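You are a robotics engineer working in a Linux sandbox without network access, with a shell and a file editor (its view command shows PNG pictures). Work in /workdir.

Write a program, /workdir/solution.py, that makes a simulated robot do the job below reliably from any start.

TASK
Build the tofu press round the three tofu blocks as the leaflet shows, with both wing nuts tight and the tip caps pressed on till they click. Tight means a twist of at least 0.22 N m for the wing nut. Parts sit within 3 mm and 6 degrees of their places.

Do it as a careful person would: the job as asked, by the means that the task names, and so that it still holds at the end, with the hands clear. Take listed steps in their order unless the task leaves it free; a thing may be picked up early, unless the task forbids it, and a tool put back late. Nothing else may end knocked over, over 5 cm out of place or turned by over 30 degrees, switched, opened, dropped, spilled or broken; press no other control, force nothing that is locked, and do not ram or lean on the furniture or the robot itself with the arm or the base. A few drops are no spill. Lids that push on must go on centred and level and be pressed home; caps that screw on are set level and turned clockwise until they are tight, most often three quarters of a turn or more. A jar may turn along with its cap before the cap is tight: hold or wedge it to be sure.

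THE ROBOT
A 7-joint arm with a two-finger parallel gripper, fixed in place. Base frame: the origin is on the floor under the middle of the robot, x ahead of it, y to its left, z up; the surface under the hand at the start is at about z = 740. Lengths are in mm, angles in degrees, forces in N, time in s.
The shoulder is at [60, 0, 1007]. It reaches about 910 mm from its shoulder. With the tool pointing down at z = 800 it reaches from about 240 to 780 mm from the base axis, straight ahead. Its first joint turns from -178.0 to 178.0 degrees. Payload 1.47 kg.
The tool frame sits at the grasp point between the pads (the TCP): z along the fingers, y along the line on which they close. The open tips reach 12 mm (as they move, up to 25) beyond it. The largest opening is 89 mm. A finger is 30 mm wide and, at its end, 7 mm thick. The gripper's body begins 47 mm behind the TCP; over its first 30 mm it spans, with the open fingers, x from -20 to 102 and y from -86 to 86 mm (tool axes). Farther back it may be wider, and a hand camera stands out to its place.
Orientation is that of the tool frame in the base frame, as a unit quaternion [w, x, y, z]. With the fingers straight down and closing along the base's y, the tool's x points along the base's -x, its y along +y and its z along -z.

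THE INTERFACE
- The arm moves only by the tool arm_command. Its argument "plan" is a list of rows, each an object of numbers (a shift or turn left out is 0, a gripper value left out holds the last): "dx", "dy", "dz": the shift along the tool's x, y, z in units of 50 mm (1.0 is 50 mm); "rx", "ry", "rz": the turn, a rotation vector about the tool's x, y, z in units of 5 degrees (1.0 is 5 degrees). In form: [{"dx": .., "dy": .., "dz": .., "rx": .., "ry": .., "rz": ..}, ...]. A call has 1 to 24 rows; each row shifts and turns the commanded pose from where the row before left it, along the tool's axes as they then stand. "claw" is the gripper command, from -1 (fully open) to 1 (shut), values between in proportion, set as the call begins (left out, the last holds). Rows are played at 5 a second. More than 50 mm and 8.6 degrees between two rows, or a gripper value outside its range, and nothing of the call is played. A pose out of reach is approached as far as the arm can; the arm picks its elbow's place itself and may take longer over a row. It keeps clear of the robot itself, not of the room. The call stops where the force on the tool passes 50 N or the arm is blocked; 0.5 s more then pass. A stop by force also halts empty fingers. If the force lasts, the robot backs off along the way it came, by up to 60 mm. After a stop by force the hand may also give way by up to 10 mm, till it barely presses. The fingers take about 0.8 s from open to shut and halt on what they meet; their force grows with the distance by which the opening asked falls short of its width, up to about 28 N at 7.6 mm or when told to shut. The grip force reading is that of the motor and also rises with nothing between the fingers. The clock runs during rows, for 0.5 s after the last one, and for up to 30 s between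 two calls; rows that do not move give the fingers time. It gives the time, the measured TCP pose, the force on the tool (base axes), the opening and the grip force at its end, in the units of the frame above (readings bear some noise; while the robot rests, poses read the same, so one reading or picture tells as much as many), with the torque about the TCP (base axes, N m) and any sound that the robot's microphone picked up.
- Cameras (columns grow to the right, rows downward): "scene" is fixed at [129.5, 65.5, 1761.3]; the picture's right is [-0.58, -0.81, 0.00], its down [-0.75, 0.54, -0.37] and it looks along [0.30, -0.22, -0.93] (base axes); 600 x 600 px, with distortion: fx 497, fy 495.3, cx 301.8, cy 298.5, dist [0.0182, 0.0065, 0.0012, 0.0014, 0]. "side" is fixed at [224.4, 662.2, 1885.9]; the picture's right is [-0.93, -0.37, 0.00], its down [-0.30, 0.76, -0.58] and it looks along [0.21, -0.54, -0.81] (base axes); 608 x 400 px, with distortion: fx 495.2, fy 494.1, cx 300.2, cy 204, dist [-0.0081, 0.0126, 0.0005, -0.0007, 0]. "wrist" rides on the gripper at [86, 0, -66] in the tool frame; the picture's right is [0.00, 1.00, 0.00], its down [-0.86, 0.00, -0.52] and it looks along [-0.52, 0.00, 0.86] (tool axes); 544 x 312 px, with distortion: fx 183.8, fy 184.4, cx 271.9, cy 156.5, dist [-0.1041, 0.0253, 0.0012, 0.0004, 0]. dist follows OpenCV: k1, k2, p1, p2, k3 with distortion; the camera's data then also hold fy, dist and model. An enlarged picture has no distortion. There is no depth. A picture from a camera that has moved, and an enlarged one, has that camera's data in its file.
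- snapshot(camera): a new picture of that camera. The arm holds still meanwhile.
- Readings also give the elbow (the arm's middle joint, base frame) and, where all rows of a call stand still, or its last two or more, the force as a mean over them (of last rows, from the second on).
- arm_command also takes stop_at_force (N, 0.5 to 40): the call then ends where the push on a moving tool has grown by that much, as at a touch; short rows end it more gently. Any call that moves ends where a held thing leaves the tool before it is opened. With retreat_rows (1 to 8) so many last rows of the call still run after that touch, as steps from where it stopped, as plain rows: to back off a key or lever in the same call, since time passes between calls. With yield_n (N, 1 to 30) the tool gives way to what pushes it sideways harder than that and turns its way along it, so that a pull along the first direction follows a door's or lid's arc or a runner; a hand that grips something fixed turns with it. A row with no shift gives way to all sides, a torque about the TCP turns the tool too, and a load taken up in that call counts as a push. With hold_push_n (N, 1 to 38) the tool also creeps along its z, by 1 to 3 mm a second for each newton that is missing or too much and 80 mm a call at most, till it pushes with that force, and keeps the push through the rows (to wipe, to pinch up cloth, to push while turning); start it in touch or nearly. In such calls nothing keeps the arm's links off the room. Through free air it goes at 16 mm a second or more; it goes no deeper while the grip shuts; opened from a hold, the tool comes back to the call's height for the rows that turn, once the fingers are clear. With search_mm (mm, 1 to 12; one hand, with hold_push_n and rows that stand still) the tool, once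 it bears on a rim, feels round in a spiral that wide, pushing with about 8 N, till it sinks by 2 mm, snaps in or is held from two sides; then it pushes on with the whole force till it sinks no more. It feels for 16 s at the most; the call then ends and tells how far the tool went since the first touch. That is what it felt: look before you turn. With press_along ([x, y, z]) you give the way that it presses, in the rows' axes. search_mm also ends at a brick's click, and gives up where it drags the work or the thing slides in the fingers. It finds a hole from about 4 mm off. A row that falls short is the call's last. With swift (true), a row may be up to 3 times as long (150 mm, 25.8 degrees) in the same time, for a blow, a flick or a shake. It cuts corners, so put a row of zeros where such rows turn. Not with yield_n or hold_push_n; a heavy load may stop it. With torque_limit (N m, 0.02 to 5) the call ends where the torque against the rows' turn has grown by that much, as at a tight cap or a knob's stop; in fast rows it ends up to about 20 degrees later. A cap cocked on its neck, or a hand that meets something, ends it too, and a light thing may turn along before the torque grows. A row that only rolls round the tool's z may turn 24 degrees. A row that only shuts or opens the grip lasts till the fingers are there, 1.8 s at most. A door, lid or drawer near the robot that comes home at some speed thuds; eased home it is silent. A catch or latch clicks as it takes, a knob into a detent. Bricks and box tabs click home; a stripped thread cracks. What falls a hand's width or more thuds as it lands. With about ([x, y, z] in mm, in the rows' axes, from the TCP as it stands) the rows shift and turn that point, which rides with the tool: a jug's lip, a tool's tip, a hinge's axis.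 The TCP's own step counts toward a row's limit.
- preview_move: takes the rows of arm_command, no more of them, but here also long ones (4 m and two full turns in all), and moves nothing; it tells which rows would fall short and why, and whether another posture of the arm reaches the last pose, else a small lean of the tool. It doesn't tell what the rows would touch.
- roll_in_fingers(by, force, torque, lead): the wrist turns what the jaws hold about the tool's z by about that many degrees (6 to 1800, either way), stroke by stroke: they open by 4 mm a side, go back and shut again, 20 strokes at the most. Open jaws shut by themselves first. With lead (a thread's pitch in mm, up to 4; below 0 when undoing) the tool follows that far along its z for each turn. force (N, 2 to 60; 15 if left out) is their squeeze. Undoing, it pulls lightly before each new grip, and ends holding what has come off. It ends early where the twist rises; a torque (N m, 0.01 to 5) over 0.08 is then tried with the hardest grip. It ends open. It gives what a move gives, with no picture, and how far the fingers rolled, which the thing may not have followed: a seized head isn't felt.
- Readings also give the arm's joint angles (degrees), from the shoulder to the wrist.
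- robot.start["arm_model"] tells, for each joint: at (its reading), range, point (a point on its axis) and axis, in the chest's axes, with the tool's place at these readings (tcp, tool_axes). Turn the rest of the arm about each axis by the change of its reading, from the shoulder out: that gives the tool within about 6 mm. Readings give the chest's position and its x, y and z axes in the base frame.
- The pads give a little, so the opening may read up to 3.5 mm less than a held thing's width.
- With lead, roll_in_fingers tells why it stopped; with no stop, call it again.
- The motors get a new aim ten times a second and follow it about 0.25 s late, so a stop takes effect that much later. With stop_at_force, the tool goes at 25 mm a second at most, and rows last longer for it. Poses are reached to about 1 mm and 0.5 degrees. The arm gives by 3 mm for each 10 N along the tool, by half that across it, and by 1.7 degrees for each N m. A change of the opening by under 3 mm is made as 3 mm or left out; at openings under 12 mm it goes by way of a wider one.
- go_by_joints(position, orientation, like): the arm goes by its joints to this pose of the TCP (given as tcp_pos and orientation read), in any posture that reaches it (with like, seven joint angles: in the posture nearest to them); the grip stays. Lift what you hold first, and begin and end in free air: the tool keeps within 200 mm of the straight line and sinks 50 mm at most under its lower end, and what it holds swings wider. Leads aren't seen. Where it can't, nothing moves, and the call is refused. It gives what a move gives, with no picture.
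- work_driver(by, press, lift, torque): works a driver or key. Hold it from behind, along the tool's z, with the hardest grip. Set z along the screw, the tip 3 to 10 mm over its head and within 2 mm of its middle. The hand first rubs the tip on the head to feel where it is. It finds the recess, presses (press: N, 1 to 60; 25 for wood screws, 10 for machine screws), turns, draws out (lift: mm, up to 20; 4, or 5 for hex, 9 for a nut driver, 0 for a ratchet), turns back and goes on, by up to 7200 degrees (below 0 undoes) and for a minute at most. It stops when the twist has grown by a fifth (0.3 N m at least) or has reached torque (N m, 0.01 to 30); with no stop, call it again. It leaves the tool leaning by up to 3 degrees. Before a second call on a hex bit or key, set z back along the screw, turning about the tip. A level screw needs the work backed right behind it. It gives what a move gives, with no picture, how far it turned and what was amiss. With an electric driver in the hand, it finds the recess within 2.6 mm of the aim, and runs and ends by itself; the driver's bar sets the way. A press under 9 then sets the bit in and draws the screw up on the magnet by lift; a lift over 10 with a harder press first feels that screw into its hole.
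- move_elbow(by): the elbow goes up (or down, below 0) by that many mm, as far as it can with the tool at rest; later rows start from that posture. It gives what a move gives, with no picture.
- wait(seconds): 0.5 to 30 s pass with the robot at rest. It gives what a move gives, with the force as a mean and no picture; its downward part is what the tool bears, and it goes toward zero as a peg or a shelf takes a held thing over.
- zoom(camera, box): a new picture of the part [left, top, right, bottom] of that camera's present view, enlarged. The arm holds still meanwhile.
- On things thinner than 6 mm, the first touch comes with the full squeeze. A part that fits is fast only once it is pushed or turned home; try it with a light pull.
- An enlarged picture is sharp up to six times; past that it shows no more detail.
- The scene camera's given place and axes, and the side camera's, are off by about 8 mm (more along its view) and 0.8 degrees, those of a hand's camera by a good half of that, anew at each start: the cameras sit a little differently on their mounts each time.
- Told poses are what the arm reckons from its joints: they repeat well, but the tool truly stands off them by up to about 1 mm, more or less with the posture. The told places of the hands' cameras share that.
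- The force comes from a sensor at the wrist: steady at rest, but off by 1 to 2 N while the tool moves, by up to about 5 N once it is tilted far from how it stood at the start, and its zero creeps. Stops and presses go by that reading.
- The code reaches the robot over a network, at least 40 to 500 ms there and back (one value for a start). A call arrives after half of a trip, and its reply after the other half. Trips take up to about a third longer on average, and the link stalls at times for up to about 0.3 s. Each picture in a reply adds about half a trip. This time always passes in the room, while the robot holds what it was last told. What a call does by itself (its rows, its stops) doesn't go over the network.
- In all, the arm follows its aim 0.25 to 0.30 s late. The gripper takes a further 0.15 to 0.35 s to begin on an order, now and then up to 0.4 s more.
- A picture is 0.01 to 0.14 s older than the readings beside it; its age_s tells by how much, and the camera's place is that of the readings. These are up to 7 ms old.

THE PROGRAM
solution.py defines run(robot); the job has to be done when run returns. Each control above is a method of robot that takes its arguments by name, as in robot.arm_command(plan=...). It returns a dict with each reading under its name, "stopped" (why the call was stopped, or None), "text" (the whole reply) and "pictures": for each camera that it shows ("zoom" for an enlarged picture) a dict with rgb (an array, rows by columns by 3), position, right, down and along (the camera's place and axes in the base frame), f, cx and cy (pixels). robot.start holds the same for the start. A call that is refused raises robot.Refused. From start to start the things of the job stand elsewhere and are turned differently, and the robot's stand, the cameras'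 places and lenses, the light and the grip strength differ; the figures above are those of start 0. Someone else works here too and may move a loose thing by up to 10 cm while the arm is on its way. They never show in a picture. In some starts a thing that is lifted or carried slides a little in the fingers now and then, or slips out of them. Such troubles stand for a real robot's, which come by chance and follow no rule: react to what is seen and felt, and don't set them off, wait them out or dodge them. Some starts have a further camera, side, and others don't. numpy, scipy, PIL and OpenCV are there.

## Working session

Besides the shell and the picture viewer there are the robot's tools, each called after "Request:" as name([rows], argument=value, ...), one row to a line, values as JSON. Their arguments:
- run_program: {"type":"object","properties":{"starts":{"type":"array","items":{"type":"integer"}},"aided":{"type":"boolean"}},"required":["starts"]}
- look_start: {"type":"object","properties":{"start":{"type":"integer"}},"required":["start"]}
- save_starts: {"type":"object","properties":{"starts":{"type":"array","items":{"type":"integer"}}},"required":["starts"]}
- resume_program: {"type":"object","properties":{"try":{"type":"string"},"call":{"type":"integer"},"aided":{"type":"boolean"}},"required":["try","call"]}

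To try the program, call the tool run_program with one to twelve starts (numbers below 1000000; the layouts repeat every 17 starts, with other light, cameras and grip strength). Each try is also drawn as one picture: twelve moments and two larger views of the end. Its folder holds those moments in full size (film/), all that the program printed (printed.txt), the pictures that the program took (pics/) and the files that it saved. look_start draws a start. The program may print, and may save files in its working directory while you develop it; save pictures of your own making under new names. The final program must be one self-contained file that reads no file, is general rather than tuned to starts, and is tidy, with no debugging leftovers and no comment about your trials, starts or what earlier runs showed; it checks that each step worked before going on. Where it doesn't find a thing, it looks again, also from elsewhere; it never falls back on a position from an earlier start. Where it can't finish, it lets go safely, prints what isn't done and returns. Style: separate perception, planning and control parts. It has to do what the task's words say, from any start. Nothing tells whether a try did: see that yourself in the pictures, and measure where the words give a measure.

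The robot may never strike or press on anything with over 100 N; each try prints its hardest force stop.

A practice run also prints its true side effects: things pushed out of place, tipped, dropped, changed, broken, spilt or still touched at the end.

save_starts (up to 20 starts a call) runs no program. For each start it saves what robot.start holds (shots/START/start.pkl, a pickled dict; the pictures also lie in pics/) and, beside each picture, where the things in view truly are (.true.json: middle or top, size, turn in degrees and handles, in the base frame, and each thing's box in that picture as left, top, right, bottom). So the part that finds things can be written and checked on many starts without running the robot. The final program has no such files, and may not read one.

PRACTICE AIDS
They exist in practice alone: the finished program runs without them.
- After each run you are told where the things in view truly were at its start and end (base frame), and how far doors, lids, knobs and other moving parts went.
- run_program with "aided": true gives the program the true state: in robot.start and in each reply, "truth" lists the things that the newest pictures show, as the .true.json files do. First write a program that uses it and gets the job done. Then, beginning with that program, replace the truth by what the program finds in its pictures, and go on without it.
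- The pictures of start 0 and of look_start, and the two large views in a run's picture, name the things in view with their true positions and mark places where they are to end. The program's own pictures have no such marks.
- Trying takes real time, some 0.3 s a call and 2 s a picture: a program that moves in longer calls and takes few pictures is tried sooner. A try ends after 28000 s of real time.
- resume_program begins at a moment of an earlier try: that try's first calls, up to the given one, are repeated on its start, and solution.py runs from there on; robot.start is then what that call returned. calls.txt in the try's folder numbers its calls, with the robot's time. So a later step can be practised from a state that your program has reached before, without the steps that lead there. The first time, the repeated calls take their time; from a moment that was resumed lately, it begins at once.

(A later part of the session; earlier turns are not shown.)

```bash
cd /workdir && cat src/a_geometry.py src/b_parts.py
```

```text
"""Builds the tofu press round the three tofu blocks, in the order of the leaflet.

The file has five parts: geometry and part models, perception, planning, control, and the job.
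Lengths are in mm and angles in degrees. A pose is a 4 x 4 matrix in the robot's base frame.
"""
import functools
import itertools
from dataclasses import dataclass, field

import cv2
import numpy as np
from scipy.spatial.transform import Rotation

# ======================================================================================
# Geometry
# ======================================================================================

X, Y, Z = np.eye(3)


def unit(v):
    v = np.asarray(v, float)
    return v / np.maximum(np.linalg.norm(v, axis=-1, keepdims=True), 1e-12)


def wrap(angle, period=360.0):
    return (angle + period / 2) % period - period / 2


def turn(axis, angle):
    """The rotation matrix for a turn about an axis."""
    return cv2.Rodrigues(unit(axis) * np.radians(angle))[0]


def turn_vector(rotation):
    """The rotation vector of a matrix, in degrees."""
    return np.degrees(Rotation.from_matrix(rotation[:3, :3]).as_rotvec())


def turn_between(a, b):
    """The least rotation that takes direction a to direction b."""
    axis = np.cross(a, b)
    return turn(axis if np.linalg.norm(axis) > 1e-9 else np.cross(a, np.roll(a, 1)), angle_between(a, b))


def angle_between(a, b):
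    return float(np.degrees(np.arccos(np.clip(unit(a) @ unit(b), -1, 1))))


def heading(v):
    return float(np.degrees(np.arctan2(v[1], v[0])))


def pose(position=(0, 0, 0), rotation=None):
    result = np.eye(4)
    result[:3, 3] = position
    if rotation is not None:
        result[:3, :3] = rotation
    return result


def inverse(frame):
    return pose(-frame[:3, :3].T @ frame[:3, 3], frame[:3, :3].T)


def apply(frame, points):
    return np.asarray(points, float) @ frame[:3, :3].T + frame[:3, 3]


def shifted(frame, shift):
    return pose(frame[:3, 3] + shift, frame[:3, :3])


def nudged(frame, step):
    """A pose shifted by step[:3] and turned about its own origin by step[3:] (radians)."""
    return pose(frame[:3, 3] + step[:3], cv2.Rodrigues(np.array(step[3:6], float))[0] @ frame[:3, :3])


def gap(a, b):
    """How far two poses lie apart: (mm, degrees)."""
    chord = np.linalg.norm(a[:3, :3] - b[:3, :3]) / np.sqrt(8)
    return float(np.linalg.norm(a[:3, 3] - b[:3, 3])), float(np.degrees(2 * np.arcsin(min(chord, 1))))


def grid(*axes):
    return np.stack(np.meshgrid(*axes, indexing="ij"), -1).reshape(-1, len(axes)).astype(float)


def spaced(low, high, step):
    return np.linspace(low, high, max(2, int(np.ceil((high - low) / step)) + 1))


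class Shape:
    """A rigid shape: convex solids, and sample points on the edges that a camera can see.

    An edge sample is a row: point, tangent, the normals of its two faces, the radius by which the
    edge is rounded, its side (+1 or -1 on the outline of a cylinder, else 0) and its weight.
    """

    def __init__(self, spacing):
        self.spacing = spacing
        self.edges = np.zeros((0, 15))
        self.solids = []
        self.corners, self.cores = np.zeros((2, 0, 3))

    def _add(self, points, tangent, first, second, radius=0.0, side=0.0, weight=1.0):
        rows = np.zeros((len(points), 15))
        rows[:, 0:3], rows[:, 3:6], rows[:, 6:9], rows[:, 9:12] = points, tangent, first, second
        rows[:, 12:] = radius, side, weight
        self.edges = np.vstack([self.edges, rows])

    def _along(self, a, b):
        count = max(1, int(round(np.linalg.norm(b - a) / self.spacing)))
        return a + np.outer((np.arange(count) + 0.5) / count, b - a)

    def _solid(self, normals, corners):
        normals = np.asarray(normals, float)
        self.solids.append((normals, (corners @ normals.T).max(0)))
        self.corners, self.cores = np.vstack([self.corners, corners]), np.vstack([self.cores, corners.mean(0)])

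    def line(self, a, b, first, second, radius=0.0, weight=1.0):
        a, b = np.asarray(a, float), np.asarray(b, float)
        inset = radius * (first + second) / (1 + first @ second)
        self._add(self._along(a, b) - inset, unit(b - a), first, second, radius, 0, weight)
        return self

    def ring(self, centre, radius, first, second, rounding=0.0, weight=1.0):
        """A circular edge about z between two faces, given by their slopes (90 looks up, 0 outward)."""
        count = max(8, 2 * int(np.pi * radius / min(self.spacing, 2.0)))
        angles = 2 * np.pi * (np.arange(count) + 0.5) / count
        out = np.stack([np.cos(angles), np.sin(angles), 0 * angles], 1)
        a, b = (np.cos(slope) * out + np.sin(slope) * Z for slope in np.radians([first, second]))
        self._add(centre + radius * out - rounding * (a + b), np.cross(Z, out), a, b, rounding, 0, weight)
        return self

    def flank(self, x, y, radius, low, high, weight=1.0):
        """The outline of an upright round side."""
        for side in (-1, 1):
            self._add(self._along(np.array([x, y, low]), np.array([x, y, high])), Z, X, X, radius, side, weight)
        return self

    def rod(self, x, y, radius, low, high, weight=1.0):
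        """An upright cylinder, without the rings at its ends."""
        self.flank(x, y, radius, low + 0.5, high - 0.5, weight)
        out = np.array([turn(Z, a)[:, 0] for a in range(0, 360, 30)])
        corners = np.vstack([radius * out @ turn(Z, 15) + [x, y, z] for z in (low, high)])
        self._solid(np.vstack([out, Z, -Z]), corners)
        return self

    def block(self, low, high):
        """A box that is solid but shows no edges of its own."""
        self._solid(np.vstack([np.eye(3), -np.eye(3)]), grid(*zip(low, high)))
        return self

    def slab(self, outline, low, high, rounding=0.0, weight=1.0, solid=False, skip=()):
        """An outline in x and z (anticlockwise), drawn out along y from low to high."""
        points = np.array([[x, 0, z] for x, z in outline], float)
        sides = unit(np.roll(points, -1, 0) - points)
        normals = np.cross(Y, sides)
        for i, (a, b) in enumerate(zip(points, np.roll(points, -1, 0))):
            if i in skip:
                continue
            self.line(a + low * Y, b + low * Y, normals[i], -Y, rounding, weight)
            self.line(a + high * Y, b + high * Y, normals[i], Y, rounding, weight)
            if sides[i] @ normals[i - 1] < -0.9:
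                self.line(a + low * Y, a + high * Y, normals[i - 1], normals[i], rounding, weight)
        if solid:
            self._solid(np.vstack([normals, Y, -Y]), np.vstack([points + low * Y, points + high * Y]))
        return self

    def box(self, a, b, rounding=0.0, weight=1.0):
        (x0, y0, z0), (x1, y1, z1) = np.minimum(a, b), np.maximum(a, b)
        self.slab([(x0, z0), (x1, z0), (x1, z1), (x0, z1)], y0, y1, rounding, weight)
        return self.block((x0, y0, z0), (x1, y1, z1))

    def bounds(self):
        return np.array([self.corners.min(0), self.corners.max(0)])

    def planes(self):
        """The normals and offsets of all faces, and the index of each solid's first face."""
        normals, offsets = zip(*self.solids)
        return np.vstack(normals), np.concatenate(offsets), np.cumsum([0] + [len(o) for o in offsets[:-1]])

    def skin(self):
        """Points spread over the shape's edges and round sides."""
        limb = self.edges[self.edges[:, 13] > 0]
        sides = [limb[:, :3] + limb[:, 12:13] * turn(Z, a)[:, 0] for a in range(0, 360, 60)]
        return np.vstack([self.corners, self.edges[self.edges[:, 13] == 0, :3]] + sides)

    def hull(self):
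        """The skin, and points spread over the faces as well."""
        points, inside = [self.skin], grid(*[spaced(low, high, 6) for low, high in self.bounds.T])
        for normals, offsets in self.solids:
            beyond = inside @ normals.T - offsets
            near = np.abs(beyond.max(1) + 3) <= 3.01
            points.append((inside - normals[beyond.argmax(1)] * beyond.max(1, keepdims=True))[near])
        return np.vstack(points)

    def distance(self, points):
        """About how far points (in the shape's frame) lie outside it; below 0 inside."""
        normals, offsets, firsts = self.planes
        return np.maximum.reduceat(normals @ points.T - offsets[:, None], firsts).min(0)

    def touches(self, points, margin):
        """Whether any of the points (in the shape's frame) comes nearer than a margin."""
        near = points[((points > self.bounds[0] - margin) & (points < self.bounds[1] + margin)).all(1)]
        return len(near) > 0 and self.distance(near).min() < margin

    def hides(self, eye, points, grow=-0.35):
        """Which points the shape hides from the eye (all in the shape's frame)."""
        normals, offsets, firsts = self.planes
        rate = normals @ (eye - points).T + 1e-9
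        meet = ((offsets + grow)[:, None] - normals @ points.T) / rate
        enter = np.maximum.reduceat(np.where(rate < 0, meet, 0), firsts)
        leave = np.minimum.reduceat(np.where(rate > 0, meet, 1), firsts)
        return (enter < leave).any(0)

    def seen_from(self, eye):
        """The visible edge samples: points, tangents, outward directions, weights, and which are outline."""
        e = self.edges
        point, tangent, first, second, side = e[:, 0:3], e[:, 3:6], e[:, 6:9], e[:, 9:12], e[:, 13]
        sight = unit(eye - point)
        a, b = (first * sight).sum(1), (second * sight).sum(1)
        across = unit(np.cross(tangent, sight))
        middle = unit(first + second)
        across *= np.where(side != 0, side, np.where((across * middle).sum(1) < 0, -1, 1))[:, None]
        outline = (side != 0) | (np.minimum(a, b) < 0.0)
        point = point + e[:, 12:13] * np.where(outline[:, None], across, middle)
        seen = ((side != 0) | (np.maximum(a, b) > 0.06)) & (np.abs((tangent * sight).sum(1)) < 0.96)
        sharp = np.where(side[:, None] != 0, point, e[:, 0:3] + 1.4 * e[:, 12:13] * middle)
        seen[seen] = ~self.hides(eye, sharp[seen])
        weight = e[:, 14] * np.linalg.norm(np.cross(tangent, sight), axis=1)
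        weight *= np.where(outline | ((first * second).sum(1) > 0.99), 1.0, 0.35)
        return point[seen], tangent[seen], across[seen], weight[seen], outline[seen]
from a_geometry import *  # BUILD-DROP

# ======================================================================================
# Models: the hand, the parts of the press, and where the leaflet puts them
# ======================================================================================

WIDEST = 88.8
PAD_HALF_WIDTH, PAD_LENGTH = 15.0, 37.0
CAMERA_MOUNT = pose((86.5, 0, -66.6), [[0, -0.856, -0.517], [1, 0, 0], [0, -0.517, 0.856]])

# Heights and distances in the frame of the press, whose origin is the middle of its underside.
FLOOR, POST_X, SHOULDER, POST_TOP = 16.0, 98.0, 100.0, 150.0
WALL_X, WALL_Y, TOFU_PITCH = 58.0, 34.0, 33.0
TOFU_SIZE, THREAD_PITCH, MAT_THICKNESS = np.array([31.0, 50.0, 42.0]), 1.25, 10.0


def tip_depth(opening):
    """How far the finger tips reach beyond the TCP: they swing on links of 55 mm."""
    return np.sqrt(55.0 ** 2 - (opening / 2 - 8.9) ** 2) - 30.2


def gripper_shape(opening, whole=True):
    """The whole hand, or just its fingers, in the tool frame. All but the fingers has some room to spare."""
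    return _gripper_shape(round(float(opening)), whole)


@functools.lru_cache(maxsize=None)
def _gripper_shape(opening, whole):
    shape, inner, tip = Shape(8), opening / 2, tip_depth(opening)
    for side in (-1, 1):
        shape.box((-16, side * inner, tip - 38), (16, side * (inner + 6.8), tip))
        shape.box((-8.5, side * (inner + 6), tip - 40), (8.5, side * (inner + 15), tip - 7.5))
        shape.box((-18, side * min(inner + 2, 25), -50), (18, side * (inner + 21), tip - 38))
        shape.box((-12, side * (inner + 20), -90), (12, side * (58 + 0.75 * inner), tip - 47))
    if whole:
        shape.spacing = 20
        shape.box((-22, -57, -77), (22, 57, -45.5))
        shape.slab([(-42, -155), (42, -155), (33, -75), (-33, -75)], -57, 57, solid=True)
        shape.slab([(30, -145), (119, -105), (104, -61), (72, -66), (30, -118)], -17, 17, solid=True)
    return shape


def base_shape():
    shape = Shape(6).block((-125, -75, 0), (125, 75, FLOOR))
    for side in (-1, 1):
        shape.box((-125, side * 75, 0), (125, side * 70.3, 20), 0.4, 0.5)
        shape.box((side * 125, -75, 0), (side * 120.3, 75, 20), 0.4, 0.5)
    shape.spacing = 3
    for side in (-1, 1):
        x = side * POST_X
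        shape.rod(x, 0, 6.9, FLOOR, SHOULDER, 0.4).ring((x, 0, SHOULDER - 0.4), 6.9, 90, 0, 0.3)
        shape.rod(x, 0, 3.9, SHOULDER, POST_TOP - 1).ring((x, 0, POST_TOP), 3.0, 90, 90)
        shape.rod(side * 40, 0, 2.9, FLOOR, 21).ring((side * 40, 0, 21.5), 2.9, 90, 0, 0.8)
        for y in (-WALL_Y, WALL_Y):
            shape.box((side * 75.6, y - 9.4, FLOOR), (side * 80, y + 9.4, 27), 0.4)
            for cheek in (-1, 1):
                shape.box((side * 75.6, y + cheek * 5.5, FLOOR), (side * 65.3, y + cheek * 9.4, 27), 0.4)
    return shape


def plate_shape():
    shape = Shape(3).box((-52, -28, -5), (52, 28, 5), 0.3)
    for x, y, face in itertools.product(range(-40, 41, 16), (-16, 0, 16), (-1, 1)):
        shape.ring((x, y, 5 * face), 3.5 if abs(x) == 40 and y == 0 else 1.7, 90 * face, 90 * face, weight=0.5)
    return shape


def tofu_shape(size):
    return Shape(3).box(-size / 2, size / 2, 1.7)


def wall_shape(half_length, slot_x, up):
    """A wall with two slots to half its height, which open upward (up 1) or downward (-1)."""
    inner, outer = slot_x - 5.6, slot_x + 5.6
    half = [(half_length, -30), (half_length, 30), (outer, 30), (outer, -0.4), (inner, -0.4), (inner, 30)]
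    outline = half + [(-x, z) for x, z in half[::-1]]
    shape = Shape(3.3).slab([(up * x, up * z) for x, z in outline], -5, 5, 0.4)
    for left, right, top in ((-half_length, half_length, -0.4), (-half_length, -outer, 30),
                             (-inner, inner, 30), (outer, half_length, 30)):
        low, high = sorted((-30 * up, top * up))
        shape.block((left, -5, low), (right, 5, high))
    return shape


def bar_shape():
    shape = Shape(4).box((-113, -14, -6), (113, 14, 6), 0.4)
    for side, face in itertools.product((-1, 1), repeat=2):
        shape.ring((side * POST_X, 0, 6 * face), 4.7, 90 * face, 90 * face)
    return shape


def washer_shape():
    shape = Shape(2).rod(0, 0, 12.05, -3.5, 3.5).block((-8, -8, -4), (8, 8, 4))
    for face in (-1, 1):
        shape.ring((0, 0, 3.5 * face), 12.05, 90 * face, 0).ring((0, 0, 3.4 * face), 4.45, 90 * face, 90 * face)
    return shape


def nut_shape():
    shape = Shape(1.9).rod(0, 0, 9, -10, 2.2).ring((0, 0, 2.7), 9, 90, 0, 0.6).ring((0, 0, -10), 9, -90, 0, 0.6)
    shape.ring((0, 0, 2.1), 4.3, 90, 90).ring((0, 0, -9.8), 4.3, -90, -90)
    wing = [(8.5, -8), (19.8, -3.8), (20.6, 7.3), (18.6, 9.6), (13.4, 9.9), (8.5, 2.6)]
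    for outline in (wing, [(-x, z) for x, z in wing[::-1]]):
        shape.slab(outline, -1.9, 1.9, 0.3, solid=True, skip=[5])
    return shape


def cap_shape():
    """The closed end is chamfered and the open end is sharp; the outline there tells them apart."""
    shape = Shape(2).rod(0, 0, 7.8, -8, 7).block((-4.5, -4.5, 0), (4.5, 4.5, 8))
    shape.ring((0, 0, 7), 7.8, 45, 0).ring((0, 0, 8), 6.5, 90, 45).ring((0, 0, -8), 7.8, -90, 0)
    return shape.ring((0, 0, 8), 5.8, 90, 90, weight=0.4).ring((0, 0, -8), 5.6, -90, -90, weight=0.4)


def leaflet_shape():
    """The leaflet's board in the plane of x and y, with the prop behind it."""
    return Shape(12).slab([(-150, 0), (-25, -216), (150, 0)], -211, 211, solid=True, skip=[0, 1]).line(
        (-150, -211, 0), (-150, 211, 0), Z, -X).line((150, -211, 0), (150, 211, 0), Z, X)


def rack_shape():
    """The ribs that carry the bar (at -x) and the walls on one of the mats, in that mat's frame."""
    shape = Shape(5).box((-140, -64, 5), (-100, -56, 13)).box((-140, 56, 5), (-100, 64, 13))
    for x, side in itertools.product((-60, 0, 60, 120), (-1, 1)):
        shape.box((x + side * 6, -24, 5), (x + side * 10, 24, 13))
    return shape


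@dataclass(eq=False)
class Hold:
    """A way to take a part: the line on which the fingers close, the width, and the face they touch."""

    axis: np.ndarray
    width: float
    face: np.ndarray
    depths: tuple
    offsets: tuple


def flat_hold(axis, width, low, high, depths, offsets):
    return Hold(axis, width, grid(*[spaced(a, b, 1.5) if a < b else [a] for a, b in zip(low, high)]),
                depths, offsets)


@dataclass(eq=False)
class Kind:
    """A kind of part, in a frame at its middle with z up as it is built in.

    rests: the directions that can point up when it lies on a level face, the handiest first
    leans: the same when it leans on a mat's edge
    entry: from how high above its place it has to go straight down
    grain: the step in which it is searched for
    slides: heights above its place at which it may be let go; it slides down to the first by itself
    """

    name: str
    shape: Shape
    colour: str
    places: list
    holds: list
    rests: tuple
    entry: float
    grain: float
    slides: tuple = (0,)
    leans: tuple = ()
    reversible: bool = False
    round: bool = False
    on_post: bool = False

    @property
    def radius(self):
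        return float(np.linalg.norm(self.shape.corners, axis=1).max())

    def below(self, rotation):
        """How far the part reaches below its middle when it is turned so."""
        return float(-(self.shape.corners @ rotation[2, :3]).min())

    def righted(self, frame):
        """Of the poses that look alike, the one whose z points up the most."""
        return frame @ pose(rotation=turn(Y, 180)) if self.reversible and frame[2, 2] < 0 else frame

    def twins(self):
        """The turns that leave the part as it is."""
        flips = [np.eye(3), turn(Y, 180)][:1 + self.reversible]
        return [pose(rotation=turn(Z, a) @ flip) for flip in flips for a in (0, 180)]

    def ups(self, rest):
        """The directions in the part that are as good as a given one."""
        return np.unique([np.round(twin[:3, :3] @ rest, 3) + 0 for twin in self.twins()], axis=0)

    def squared(self, frame):
        """The same pose of a round part, with its y level."""
        return frame @ pose(rotation=turn(Z, heading(frame[2, :3]) * self.round))

    def resting(self, frame):
        """The index of the rest that comes nearest to a pose."""
        return int(np.argmax([(self.ups(rest) @ self.squared(frame)[2, :3]).max() for rest in self.rests]))

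    def levelled(self, frame):
        """The nearest pose in which the part rests on a level face."""
        ups = self.ups(self.rests[self.resting(frame)]) @ self.squared(frame)[:3, :3].T
        return pose(frame[:3, 3], turn_between(ups[ups[:, 2].argmax()], Z) @ frame[:3, :3])

    def mismatch(self, frame, other):
        """How far (mm) the part's surface lies apart in two poses, at the most."""
        if self.round:
            tilt = angle_between(frame[:3, 2], other[:3, 2])
            angle = min(tilt, 180 - tilt) if self.reversible else tilt
        else:
            angle = min(gap(frame @ twin, other)[1] for twin in self.twins())
        return gap(frame, other)[0] + self.radius * np.radians(angle)

    def error(self, frame, goal):
        """How far a pose is from a goal or from one that looks alike: (mm, degrees)."""
        if self.reversible and frame[:3, 2] @ goal[:3, 2] < 0:
            frame = frame @ pose(rotation=turn(Y, 180))
        if self.on_post:
            return gap(frame, goal)[0], angle_between(frame[:3, 2], goal[:3, 2])
        return min(gap(frame @ pose(rotation=turn(Z, a)), goal) for a in (0, 180))


def on_posts(height):
    return [pose((side * POST_X, 0, height)) for side in (-1, 1)]


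PLATE = Kind("drain plate", plate_shape(), "white", [pose((0, 0, FLOOR + 5))],
             [flat_hold(Y, 56, (-52, 0, -5), (52, 0, 5), (8.3, 7, 5.5), (0, 8, 16, 22, 28, 36))],
             rests=(Z,), entry=13, grain=5, reversible=True)
TOFU = Kind("tofu block", tofu_shape(TOFU_SIZE), "cream",
            [pose((x, 0, FLOOR + 31)) for x in (0, -TOFU_PITCH, TOFU_PITCH)],
            [flat_hold(Y, 50, (-15, 0, -20), (15, 0, 20), (32, 26, 20), (0, 4, 8)),
             flat_hold(X, 31, (0, -24, -20), (0, 24, 20), (32, 26, 20), (0, 6, 12)),
             flat_hold(Z, 42, (-15, -24, 0), (15, 24, 0), (32, 26, 20), (0, 6, 12))],
            rests=(Z, X, Y), entry=46, grain=4.5, leans=((0.35, 0, 0.94), (0, 0.25, 0.97)), reversible=True)
LONG_WALL = Kind("long wall", wall_shape(75, WALL_X, 1), "wood",
                 [pose((0, side * WALL_Y, FLOOR + 30)) for side in (-1, 1)],
                 [flat_hold(Y, 10, (-52, 0, 0), (52, 0, 30), (20, 12, 8), (0, 8, 16, 26, 38)),
                  flat_hold(Z, 60, (-75, -5, 0), (75, 5, 0), (45, 30, 8.3), (0, 8, 25, 45, 60))],
                 rests=(Z, X, Y), entry=56, grain=5, slides=(0, 2.2, 4, 6))
SHORT_WALL = Kind("short wall", wall_shape(51, WALL_Y, -1), "dark wood",
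                  [pose((side * WALL_X, 0, FLOOR + 30), turn(Z, 90)) for side in (-1, 1)],
                  [flat_hold(Y, 10, (-51, 0, 0), (51, 0, 30), (20, 12, 8), (0, 9, 19, 30, 38)),
                   flat_hold(Z, 60, (-51, -5, 0), (51, 5, 0), (30, 20, 8.3), (0, 8, 22, 36))],
                  rests=(Z, X, Y), entry=64, grain=5, slides=(0, 5, 10, 14, 16))
BLOCK = Kind("press block", Shape(4).box((-52, -28, -16), (52, 28, -5.5), 0.5).box((-45, -11, -5.5), (45, 11, 16), 0.6),
             "wood", [pose((0, 0, FLOOR + 68))],
             [flat_hold(Y, 22, (-45, 0, -5), (45, 0, 16), (17, 13, 9), (0, 8, 16, 24, 32))],
             rests=(Z, -Z), entry=13, grain=6)
BAR = Kind("cross bar", bar_shape(), "steel", [pose((0, 0, SHOULDER + 6))],
           [flat_hold(Y, 28, (-80, 0, -6), (80, 0, 6), (10, 8, 6, 4.5), (0, 12, 24, 40, 60))],
           rests=(Z, Y), entry=55, grain=7, leans=((0, 0.45, 0.9),), reversible=True)
WASHER = Kind("nylon washer", washer_shape(), "white", on_posts(SHOULDER + 16),
              [flat_hold(Y, 24, (0, 0, -3), (0, 0, 3), (5.6, 4.5, 3.2, 2), (0, 4, 7, 10))],
              rests=(Z, X), entry=43, grain=2.5, slides=(0, 3, 8, 16, 24), leans=((0.68, 0, 0.73),),
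              reversible=True, round=True, on_post=True)
NUT = Kind("wing nut", nut_shape(), "brass", on_posts(SHOULDER + 30),
           [flat_hold(X, 41.1, (0, 0, -3), (0, 0, 7.5), (13, 10, 7, 4, 2), (0, 4, 7, 10)),
            flat_hold(Y, 18, (0, 0, -9), (0, 0, 2), (10, 7.5, 4), (0, 4, 8)),
            flat_hold(Z, 20, (-12, 0, 0), (12, 0, 0), (7, 4), (0,))],
           rests=(Z, Y, -Z), entry=35, grain=3, slides=(8, 13, 18), leans=((0.5, 0, 0.87), (0, 0.5, 0.87)), on_post=True)
CAP = Kind("tip cap", cap_shape(), "black", on_posts(POST_TOP - 0.5),
           [flat_hold(Y, 16, (0, 0, -7), (0, 0, 6.5), (11, 9, 6.5, 4.5, 2.5), (0, 4, 7, 10)),
            flat_hold(Z, 16, (-5, -5, 0), (5, 5, 0), (11, 8, 5), (0, 4, 8))],
           rests=(Z, X, -Z), entry=14, grain=2.5, slides=(1,), round=True, on_post=True)

LEAFLET_ORDER = (PLATE, TOFU, LONG_WALL, SHORT_WALL, BLOCK, BAR, WASHER, NUT, CAP)
BASE = Kind("base", base_shape(), "slate", [], [], rests=(Z,), entry=0, grain=9)
MAT = Kind("mat", Shape(10).box((-160, -125, -5), (160, 125, 5), 0.5), "mat", [], [], rests=(Z,), entry=0, grain=12)
LEAFLET = Kind("leaflet", leaflet_shape(), "paper", [], [], rests=((0.866, 0, 0.5),), entry=0, grain=18)
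```

```bash
cd /workdir && cat src/c_fit.py src/d_detect.py
```

```text
from b_parts import *  # BUILD-DROP

# ======================================================================================
# Perception: pictures, and fitting a shape to their edges
# ======================================================================================


class View:
    """A pinhole picture from the wrist camera, with the pose of the tool that took it."""

    def __init__(self, rgb, focal, centre, tool, mount, opening, tint=np.zeros(3)):
        self.rgb, self.focal, self.centre = rgb, float(focal), np.asarray(centre, float)
        self.tool, self.mount, self.opening, self.tint = tool, mount, opening, tint
        self.screens = [(gripper_shape(opening, whole=False), tool)]
        self.tone = cv2.GaussianBlur(np.sqrt(rgb.astype(np.float32) + 6.0) * 16.0, (0, 0), 0.8)
        self.cache = {}

    @property
    def camera(self):
        return self.tool @ self.mount

    def project(self, points):
        """Pixels and depths of points in the base frame."""
        camera = self.camera
        local = (np.asarray(points, float) - camera[:3, 3]) @ camera[:3, :3]
        depth = np.maximum(local[..., 2], 1.0)
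        return self.focal * local[..., :2] / depth[..., None] + self.centre, depth

    def rays(self, pixels):
        flat = (np.asarray(pixels, float) - self.centre) / self.focal
        return unit(np.concatenate([flat, np.ones(flat.shape[:-1] + (1,))], -1)) @ self.camera[:3, :3].T

    def on_level(self, pixels, height):
        """Where the rays of these pixels meet a level plane."""
        eye, rays = self.camera[:3, 3], self.rays(pixels)
        return eye + rays * ((height - eye[2]) / np.minimum(rays[..., 2:], -1e-3))

    def contains(self, pixels, margin=2):
        rows, columns = self.rgb.shape[:2]
        return ((pixels >= margin) & (pixels < [columns - 1 - margin, rows - 1 - margin])).all(-1)

    def colours(self, pixels):
        """Redness, yellowness and brightness (as logarithms) at pixels, measured from those of the mats."""
        red, green, blue = np.moveaxis(2 * np.log(sample(self.tone, pixels) / 16), -1, 0)
        return np.stack([red - green, green - blue, green], -1) - self.tint

    def shows(self, points):
        """Which points lie in the picture and behind none of the known screens."""
        shown = self.contains(self.project(points)[0])
        for shape, frame in self.screens:
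            back = inverse(frame)
            shown[shown] = ~shape.hides(apply(back, self.camera[:3, 3]), apply(back, points[shown]))
        return shown


def sample(image, pixels):
    """An image's values at pixels of any array shape."""
    flat = pixels.reshape(-1, 2).astype(np.float32)
    padded = np.zeros((len(flat) // 1024 + 1, 1024, 2), np.float32)
    padded.reshape(-1, 2)[:len(flat)] = flat
    values = cv2.remap(image, padded, None, cv2.INTER_LINEAR, borderMode=cv2.BORDER_REPLICATE)
    return values.reshape((-1,) + image.shape[2:])[:len(flat)].reshape(pixels.shape[:-1] + image.shape[2:])


class EdgeMatch:
    """The visible edge samples of a placed shape in one view, each with the picture's edge near it."""

    HALF_CONTRAST = 4.0

    def __init__(self, shape, frame, view, reach):
        camera = view.camera
        local, tangent, out, weight, outline = shape.seen_from(apply(inverse(frame), camera[:3, 3]))
        shown = view.shows(apply(frame, local))
        self.share = weight[shown].sum() / max(weight.sum(), 1e-6)
        self.points, self.weight, self.outline = apply(frame, local[shown]), weight[shown], outline[shown]
        self.pixels, depth = view.project(self.points)
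        self.scale = depth / view.focal
        along = unit(view.project(self.points + 0.1 * tangent[shown] @ frame[:3, :3].T)[0] - self.pixels)
        outward = view.project(self.points + 0.1 * out[shown] @ frame[:3, :3].T)[0] - self.pixels
        self.normals = along[:, ::-1] * [1, -1]
        self.normals *= np.where((self.normals * outward).sum(1) < 0, -1, 1)[:, None]
        slant = -(self.normals * (self.pixels - view.centre)).sum(1) / view.focal
        self.slopes = np.column_stack([self.normals, slant]) @ camera[:3, :3].T
        self.offsets = self.support = np.zeros(len(self.points))
        if len(self.points):
            self._search(view, along, max(reach / np.median(self.scale), 1.5))

    def _search(self, view, along, reach):
        """Finds for each sample the clearest edge within reach (pixels) across it."""
        steps = np.arange(-int(reach * 1.5) - 3, int(reach * 1.5) + 4)
        line = self.pixels[:, None] + steps[:, None] * self.normals[:, None]
        profile = sum(sample(view.tone, line + shift * along[:, None]) for shift in (-1.5, 0, 1.5)) / 3
        slope = np.linalg.norm(profile[:, 2:] - profile[:, :-2], axis=2) / (2 * np.sqrt(3))
        before, here, after = slope[:, :-2], slope[:, 1:-1], slope[:, 2:]
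        place = steps[2:-2] + np.clip((after - before) / (2 * (2 * here - before - after) + 1e-6), -0.5, 0.5)
        clear = np.maximum(here - 0.8, 0)
        merit = (here >= before) * (here > after) * np.exp(-0.5 * (place / reach) ** 2)
        best = np.argmax(merit * clear / (clear + 3 * self.HALF_CONTRAST), 1)
        pick = np.arange(len(best)), best
        self.offsets = place[pick] * self.scale
        self.support = (merit * clear / (clear + self.HALF_CONTRAST))[pick]

    def trust(self, spread):
        """Robust weights of the samples, given how far (mm) they may still be off."""
        spread = np.maximum(spread, 0.7 * self.scale)
        return self.weight * self.support / (1 + (self.offsets / spread) ** 2) / spread ** 2

    def jacobian(self, pivot):
        """How the samples move across their edges as the shape shifts and turns about a pivot."""
        return np.hstack([self.slopes, np.cross(self.points - pivot, self.slopes)])


def stiffness(shift, tilt, rotation=None):
    """The weight matrix of a prior: standard deviations in mm and degrees along a frame's axes."""
    spread = np.concatenate([np.broadcast_to(shift, 3), np.radians(np.broadcast_to(tilt, 3))])
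    axes = np.kron(np.eye(2), np.eye(3) if rotation is None else rotation)
    return axes @ np.diag(1 / spread ** 2) @ axes.T


@dataclass
class Fit:
    """A pose with how well the pictures' edges and its looks bear it out (0 to 1)."""

    frame: np.ndarray
    edges: float
    matches: list = field(default_factory=list, repr=False)
    looks: float = 1.0

    @property
    def score(self):
        return self.edges * self.looks


def fit_shape(shape, frame, views, reaches=(3, 2, 1.2, 0.8, 0.5, 0.4), prior=None, play=0.08):
    """Moves a shape till its edges lie on those of the views.

    The prior is a pose and its stiffness. Each view may shift a little (play), as the arm's own
    idea of its pose is not exact.
    """
    anchor, hold = prior or (frame, stiffness(10, 15))
    count = len(views)
    shifts = np.zeros((count, 3))
    for reach in reaches:
        matches = [EdgeMatch(shape, shifted(frame, s), view, reach) for s, view in zip(shifts, views)]
        jacobians = [match.jacobian(frame[:3, 3]) for match in matches]
        for spread in (reach, reach / 2, reach / 3):
            error = np.concatenate([anchor[:3, 3] - frame[:3, 3],
                                    cv2.Rodrigues(anchor[:3, :3] @ frame[:3, :3].T)[0].ravel()])
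            matrix = np.diag(np.r_[np.zeros(6), np.full(3 * count, (play if count > 1 else 1e-3) ** -2)])
            matrix[:6, :6] = hold
            pull = matrix @ np.concatenate([error, -shifts.ravel()])
            for i, (match, jacobian) in enumerate(zip(matches, jacobians)):
                columns = np.r_[0:6, 6 + 3 * i:9 + 3 * i]
                rows = np.hstack([jacobian, match.slopes])
                weighted = rows.T * match.trust(spread)
                matrix[np.ix_(columns, columns)] += weighted @ rows
                pull[columns] += weighted @ match.offsets
            step = np.linalg.solve(matrix, pull)
            frame, shifts = nudged(frame, step), shifts + step[6:].reshape(-1, 3)
            for match, jacobian, shift in zip(matches, jacobians, step[6:].reshape(-1, 3)):
                match.offsets = match.offsets - jacobian @ step[:6] - match.slopes @ shift
    matches = [EdgeMatch(shape, shifted(frame, s), view, 0.4) for s, view in zip(shifts, views)]
    weight = sum(match.weight.sum() for match in matches)
    return Fit(frame, float(sum(match.weight @ match.support for match in matches) / (weight + 3)), matches)
from c_fit import *  # BUILD-DROP

# ======================================================================================
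# Perception: finding things
# ======================================================================================

FAIR, GOOD, SURE = 0.23, 0.36, 0.48

# Ranges of redness, yellowness and brightness, and how much a colour stands out from what lies round it.
COLOURS = {
    "mat": ((-0.08, -0.08, -0.55), (0.06, 0.06, 0.7), 0.6),
    "paper": ((0.07, 0.07, -0.8), (0.27, 0.27, 1.2), 0.2),
    "slate": ((-0.02, -0.1, -1.6), (0.16, 0.14, -0.5), 0.3),
    "steel": ((0.08, 0.03, -0.8), (0.22, 0.22, 1.2), 0.4),
    "white": ((0.09, 0.08, -0.15), (0.22, 0.22, 1.2), 0.6),
    "cream": ((0.13, 0.2, -1.1), (0.33, 0.44, 0.9), 0.6),
    "wood": ((0.32, 0.38, -1.7), (0.75, 1.0, 0.7), 0.1),
    "dark wood": ((0.27, 0.08, -2.3), (0.85, 0.65, -0.5), 0.2),
    "brass": ((0.15, 0.8, -2.0), (0.8, 3.5, 1.2), 0.5),
    "black": ((-0.1, -0.15, -4.0), (0.24, 0.18, -0.85), 0.6),
}


def likeness(view, pixels, colour):
    """How much the picture has a colour at these pixels, from 0 to 1."""
    low, high, _ = COLOURS[colour]
    values = view.colours(pixels)
    beyond = np.maximum(np.maximum(low - values, values - high), 0) / (0.05 + 0.1 * np.abs(values) + [0, 0, 0.15])
    return np.exp(-(beyond ** 2).sum(-1))


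def mat_tint(views, points):
    """The colour of the pale blue mats, which is the reference for all others."""
    values = np.vstack([view.colours(view.project(points[view.shows(points)])[0]) + view.tint for view in views])
    values = values[values[:, 2] > np.median(values[:, 2])]
    warmth = values[:, 0] + values[:, 1]
    return np.median(values[warmth < np.percentile(warmth, 2) + 0.12], 0)


def edge_maps(view, pixels):
    """How clear an edge is in each of 8 directions, shrunk so that so many pixels become two."""
    shrink = 2.0 ** (-max(0, round(2 * np.log2(pixels / 2))) / 2)
    if shrink not in view.cache:
        tone = view.tone
        if shrink < 1:
            tone = cv2.resize(cv2.GaussianBlur(tone, (0, 0), 0.6 / shrink), None, fx=shrink, fy=shrink)
        across, down = (cv2.Sobel(tone, -1, *order) / 8 for order in ((1, 0), (0, 1)))
        xx, xy, yy = (np.einsum("ijk,ijk->ij", a, b) / 3 for a, b in ((across, across), (across, down), (down, down)))
        angles = (np.pi * np.arange(8) / 8).astype(np.float32)
        slopes = [np.sqrt(np.abs(c * c * xx + 2 * c * s * xy + s * s * yy)) for c, s in zip(np.cos(angles), np.sin(angles))]
        clear = (np.maximum(slopes[i] - slopes[i - 4] - 0.8, 0) for i in range(8))
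        maps = view.cache[shrink] = np.array([np.uint8(255 * c / (c + EdgeMatch.HALF_CONTRAST)) for c in clear])
        maps[:, [0, -1]] = maps[:, :, [0, -1]] = 0
    return view.cache[shrink], shrink


def edge_scores(shape, views, positions, rotation, step):
    """How well the edges of a shape, turned so, are borne out at each of some nearby positions."""
    middle = pose(positions.mean(0), rotation)
    total = np.zeros(len(positions))
    for view in views:
        camera = view.camera
        points, tangents, _, weights, _ = shape.seen_from(apply(inverse(middle), camera[:3, 3]))
        pick = np.searchsorted(np.cumsum(weights), weights.sum() * (np.arange(90) + 0.5) / 90)
        points, tangents = points[pick] @ rotation.T, tangents[pick] @ rotation.T
        pixels, depth = view.project(middle[:3, 3] + points)
        along = view.project(middle[:3, 3] + points + 0.1 * tangents)[0] - pixels
        directions = np.round(np.arctan2(-along[:, 0], along[:, 1]) * 8 / np.pi).astype(int) % 8
        maps, shrink = edge_maps(view, step * view.focal / depth.mean())
        lens = np.array([[view.focal, 0, view.centre[0] + 0.5], [0, view.focal, view.centre[1] + 0.5], [0, 0, 1 / shrink]])
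        lens = lens @ camera[:3, :3].T
        u, v, w = np.float32(lens @ (positions - camera[:3, 3]).T)[:, :, None] + np.float32(lens @ points.T)[:, None]
        rows, columns = maps.shape[1:]
        index = np.clip(v / w, 0, rows - 1).astype(int) * columns + np.clip(u / w, 0, columns - 1).astype(int)
        total += maps.ravel()[index + directions * rows * columns].mean(1)
    return total / (255 * len(views))


def resting_rotations(kind, up):
    """The rotations that have a direction of the part upward, in steps that suit its size."""
    level = abs(up[2]) == 1
    period = 180 if level or (kind.reversible and max(up) == 1) else 360
    count = 1 if level and kind.round else int(np.ceil(np.radians(period) * kind.radius / kind.grain / 1.3))
    return [turn(Z, period * i / count) @ turn_between(up, Z) for i in range(count)]


def has_colour(kind, views, positions, rotation):
    """At which positions the views agree that something has the part's colour."""
    core = 0.8 * (kind.shape.corners @ rotation[:2].T).max(0).min()
    ring = np.array([core * turn(Z, a)[:, 0] for a in range(0, 360, 45)] + [0 * Z])
    shown = np.array([view.shows(positions) for view in views])
    agreeing = np.zeros(len(positions))
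    for view, seen in zip(views, shown):
        agreeing[seen] += likeness(view, view.project(positions[seen, None] + ring)[0], kind.colour).mean(1) > 0.25
    return (agreeing >= min(2, len(views))) & (agreeing >= 0.6 * shown.sum(0))


def judged(kind, frame, views, reaches, prior=None, play=0.1):
    """The fit of a part that starts at a pose, with its colour and the gaps in its outline taken into account."""
    fit = fit_shape(kind.shape, frame, views, reaches, prior, play)
    colours, closed = [], []
    for view, match in zip(views, fit.matches):
        step = (match.normals * np.maximum(1.6 / match.scale, 2.2)[:, None])[match.outline]
        inside, outside = (likeness(view, match.pixels[match.outline] + side * step, kind.colour) for side in (-1, 1))
        colours += list((0.25 + 0.75 * inside) * (1 - COLOURS[kind.colour][2] * outside))
        closed += list(np.minimum(match.support[match.outline] / 0.2, 1))
    shown = min(1.0, np.mean(sorted(match.share for match in fit.matches)[-2:]) / 0.7)
    fit.frame, fit.looks = kind.righted(fit.frame), float(shown * np.sqrt(np.mean(colours or 0)) * np.mean(closed or 0))
    return fit


def guesses(kind, views, spots, ups):
    """Rough poses of a part that rests on one of the spots, the likeliest first."""
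    found = []
    for up in ups:
        rotations = resting_rotations(kind, up)
        positions = spots + kind.below(rotations[0]) * Z
        positions = positions[has_colour(kind, views, positions, rotations[0])]
        cells = np.unique(np.floor(positions[:, :2] / 130), axis=0, return_inverse=True)[1].ravel()
        for near in (positions[cells == cell] for cell in np.unique(cells)):
            seeing = sorted(views, key=lambda view: -round(view.shows(near).mean(), 1))
            seeing = seeing[:2] + [view for view in seeing[2:4] if view.shows(near).mean() > 0.8]
            for rotation in rotations:
                scores = edge_scores(kind.shape, seeing, near, rotation, kind.grain)
                for _ in range(3):
                    best = scores.argmax()
                    found.append((scores[best], pose(near[best], rotation)))
                    scores[np.linalg.norm(near - near[best], axis=1) < 3 * kind.grain] = 0
    return [frame for score, frame in sorted(found, key=lambda item: -item[0]) if score > 0.1]


def merit(kind, fit, floor):
    """A fit's score, or 0 if the part would reach below the floor."""
    return fit.score * (fit.frame[2, 3] - kind.below(fit.frame) > floor)


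def cap_right_way_round(frame, views):
    """A cap's pose with its ends told apart: the closed end is evenly bright and the bore is not."""
    facing = [unit(view.camera[:3, 3] - frame[:3, 3]) @ frame[:3, 2] for view in views]
    best = int(np.argmax([abs(f) * view.shows(frame[None, :3, 3])[0] for f, view in zip(facing, views)]))
    disc = np.array([[turn(Z, a) @ [r, 0, 8 * np.sign(facing[best])] for r in (2.5, 3, 3.5)] for a in range(0, 360, 15)])
    sectors = views[best].colours(views[best].project(apply(frame, disc))[0])[..., 2].reshape(8, -1).mean(1)
    return frame if (np.ptp(sectors) < 0.22) == (facing[best] > 0) else frame @ pose(rotation=turn(Y, 180))


def polished(kind, frame, views, floor, play=0.1):
    """The best fit near a pose. Tilted starts get it out of false matches; lying flat is favoured."""
    value = functools.partial(merit, kind, floor=floor - 3 - 10 * play)
    best = judged(kind, frame, views, (2.5, 1.5, 1, 0.6), play=play)
    turns = [turn(axis, angle) for axis in (X, Y) for angle in (-15, 15)]
    for _ in range(3 if kind.places else 0):
        other = max((judged(kind, best.frame @ pose(rotation=rotation), views, (3, 2, 1.5, 1, 0.6), play=play)
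                     for rotation in turns), key=value)
        if value(other) < value(best) + 0.005:
            break
        best = other
    frame = cap_right_way_round(best.frame, views) if kind is CAP else best.frame
    best = judged(kind, frame, views, (0.8, 0.5, 0.3), play=play)
    level = kind.levelled(best.frame)
    flat = judged(kind, level, views, (2.5, 1.5, 1, 0.6, 0.4, 0.3), (level, stiffness(10, (0.03, 0.03, 15))), play)
    best = flat if value(flat) > 0.94 * value(best) else best
    best.looks *= value(best) > 0
    return best


def find(kind, views, spots, count=1, known=(), play=0.15, least=GOOD):
    """Good fits of up to so many parts that rest on the spots, apart from the known things."""
    frames, fits, floor = guesses(kind, views, spots, kind.rests + kind.leans)[:900], [], spots[:, 2].min()

    def is_free(frame):
        things = list(known) + [(kind.shape, fit.frame) for fit in fits]
        return not any(overlap(kind.shape, frame, shape, place) for shape, place in things)

    for _ in range(count + 7):
        frames = list(itertools.dropwhile(lambda frame: not is_free(frame), frames))
        if not frames or sum(fit.score > SURE for fit in fits) >= count:
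            break
        group, rest = [], []
        for frame in frames:
            if np.linalg.norm(frame[:3, 3] - frames[0][:3, 3]) > 5 * kind.grain:
                rest.append(frame)
            elif len(group) < 8 and all(kind.mismatch(frame, other) > 1.4 * kind.grain for other in group):
                group.append(frame)
        frames, reaches = rest, kind.grain * np.array([0.8, 0.6, 0.4, 0.25])
        rough = max((judged(kind, frame, views, reaches, (frame, stiffness(kind.grain + 5 * play, 15)), play)
                     for frame in group), key=lambda fit: merit(kind, fit, floor - 4 - 10 * play))
        fit = polished(kind, rough.frame, views, floor, play) if rough.score > least / 3 else rough
        if fit.score > least and is_free(fit.frame):
            fits.append(fit)
    return sorted(fits, key=lambda fit: -fit.score)[:count]


def overlap(shape, frame, other, place):
    """Whether two things would stand in one another."""
    between = inverse(place) @ frame
    return any(b.touches(apply(into, np.vstack([a.skin, a.cores])), -3.0)
               for a, b, into in ((shape, other, between), (other, shape, inverse(between))))


def calibrate(views, frame):
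    """Finds the base and the camera's true mount together, from views of the base from all sides."""
    steps = grid(np.arange(-20, 21, 2), np.arange(-20, 21, 2), np.arange(-36, 37, 4))
    singles = []
    for view in views:
        positions = frame[:3, 3] + steps @ turn_between(Z, view.camera[:3, 3] - frame[:3, 3]).T
        rotations = [turn(Z, angle) @ frame[:3, :3] for angle in np.arange(-3, 3.1, 1)]
        scores = np.array([edge_scores(BASE.shape, [view], positions, rotation, 2.2) for rotation in rotations])
        i, j = np.unravel_index(scores.argmax(), scores.shape)
        start = pose(positions[j], rotations[i])
        singles.append(fit_shape(BASE.shape, start, [view], (2, 1.5, 1, 0.6), (start, stiffness(10, 2))).frame)
    mount = views[0].mount
    looks = [inverse(view.camera) @ single for view, single in zip(views, singles)]
    for reach in (None, None, None, 1.0, 0.7, 0.5, 0.4, 0.4):
        matrix, pull = np.diag([0, 0, 0, 1e8, 1e8, 0, 0, 0, 0, 0, 0, 0]) + 1e-3 * np.eye(12), np.zeros(12)
        pull[3:5] = 1e8 * np.cross(frame[:3, 2], Z)[:2]
        for view, look in zip(views, looks):
            match = EdgeMatch(BASE.shape, frame, view, reach or 1)
            offsets, trust = match.offsets, match.trust(reach / 2) if reach else match.weight
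            if reach is None:
                seen = view.project(apply(view.camera @ look @ inverse(frame), match.points))[0]
                offsets = ((seen - match.pixels) * match.normals).sum(1) * match.scale
            rows = np.hstack([match.jacobian(frame[:3, 3]),
                              -match.jacobian(view.camera[:3, 3]) @ np.kron(np.eye(2), view.tool[:3, :3])])
            matrix += (rows.T * trust) @ rows
            pull += (rows.T * trust) @ offsets
        step = np.linalg.solve(matrix, pull)
        frame, mount = nudged(frame, step), nudged(mount, step[6:])
        for view in views:
            view.mount = mount
    return fit_shape(BASE.shape, frame, views, ()), mount


def fit_in_hand(kind, load, view, proof):
    """The pose of a held part in the tool frame: as expected, unless another pose fits better by so much."""
    tool, shape = view.tool, kind.shape
    if kind is TOFU:
        shape = tofu_shape(np.where(np.abs(load[1, :3]) > 0.9, view.opening + 0.5, TOFU_SIZE))

    def fit_from(start, reaches, shift, tilt):
        return fit_shape(shape, tool @ start, [view], reaches, (tool @ start, stiffness(shift, tilt, tool[:3, :3])))

    def slid_from(x, z, pitch):
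        pivot = pose((0, 0, tip_depth(view.opening) - 5))
        start = pivot @ pose((x, 0, z), turn(Y, pitch)) @ inverse(pivot) @ load
        return fit_from(start, (3, 2.5, 2, 1.5, 1, 0.6, 0.4), (2, 0.3, 2), (0.1, 5, 0.1 + 2 * kind.on_post))

    kept = fit_from(load, (1.2, 0.8, 0.5, 0.4), (0.1, 0.3, 0.01), (0.03, 0.1, 0.05 + 2 * kind.on_post))
    slid = max((slid_from(0, z, 0) for z in (0, 4)), key=lambda fit: fit.edges)
    if max(kept.edges, slid.edges) < SURE:
        slid = max((slid_from(*start) for start in grid((-6, 0, 6), (0, 5, 10), (-20, -8, 0, 8, 20))), key=lambda fit: fit.edges)
    best = slid if slid.edges > kept.edges + proof else kept
    return Fit(inverse(tool) @ best.frame, best.edges)
```

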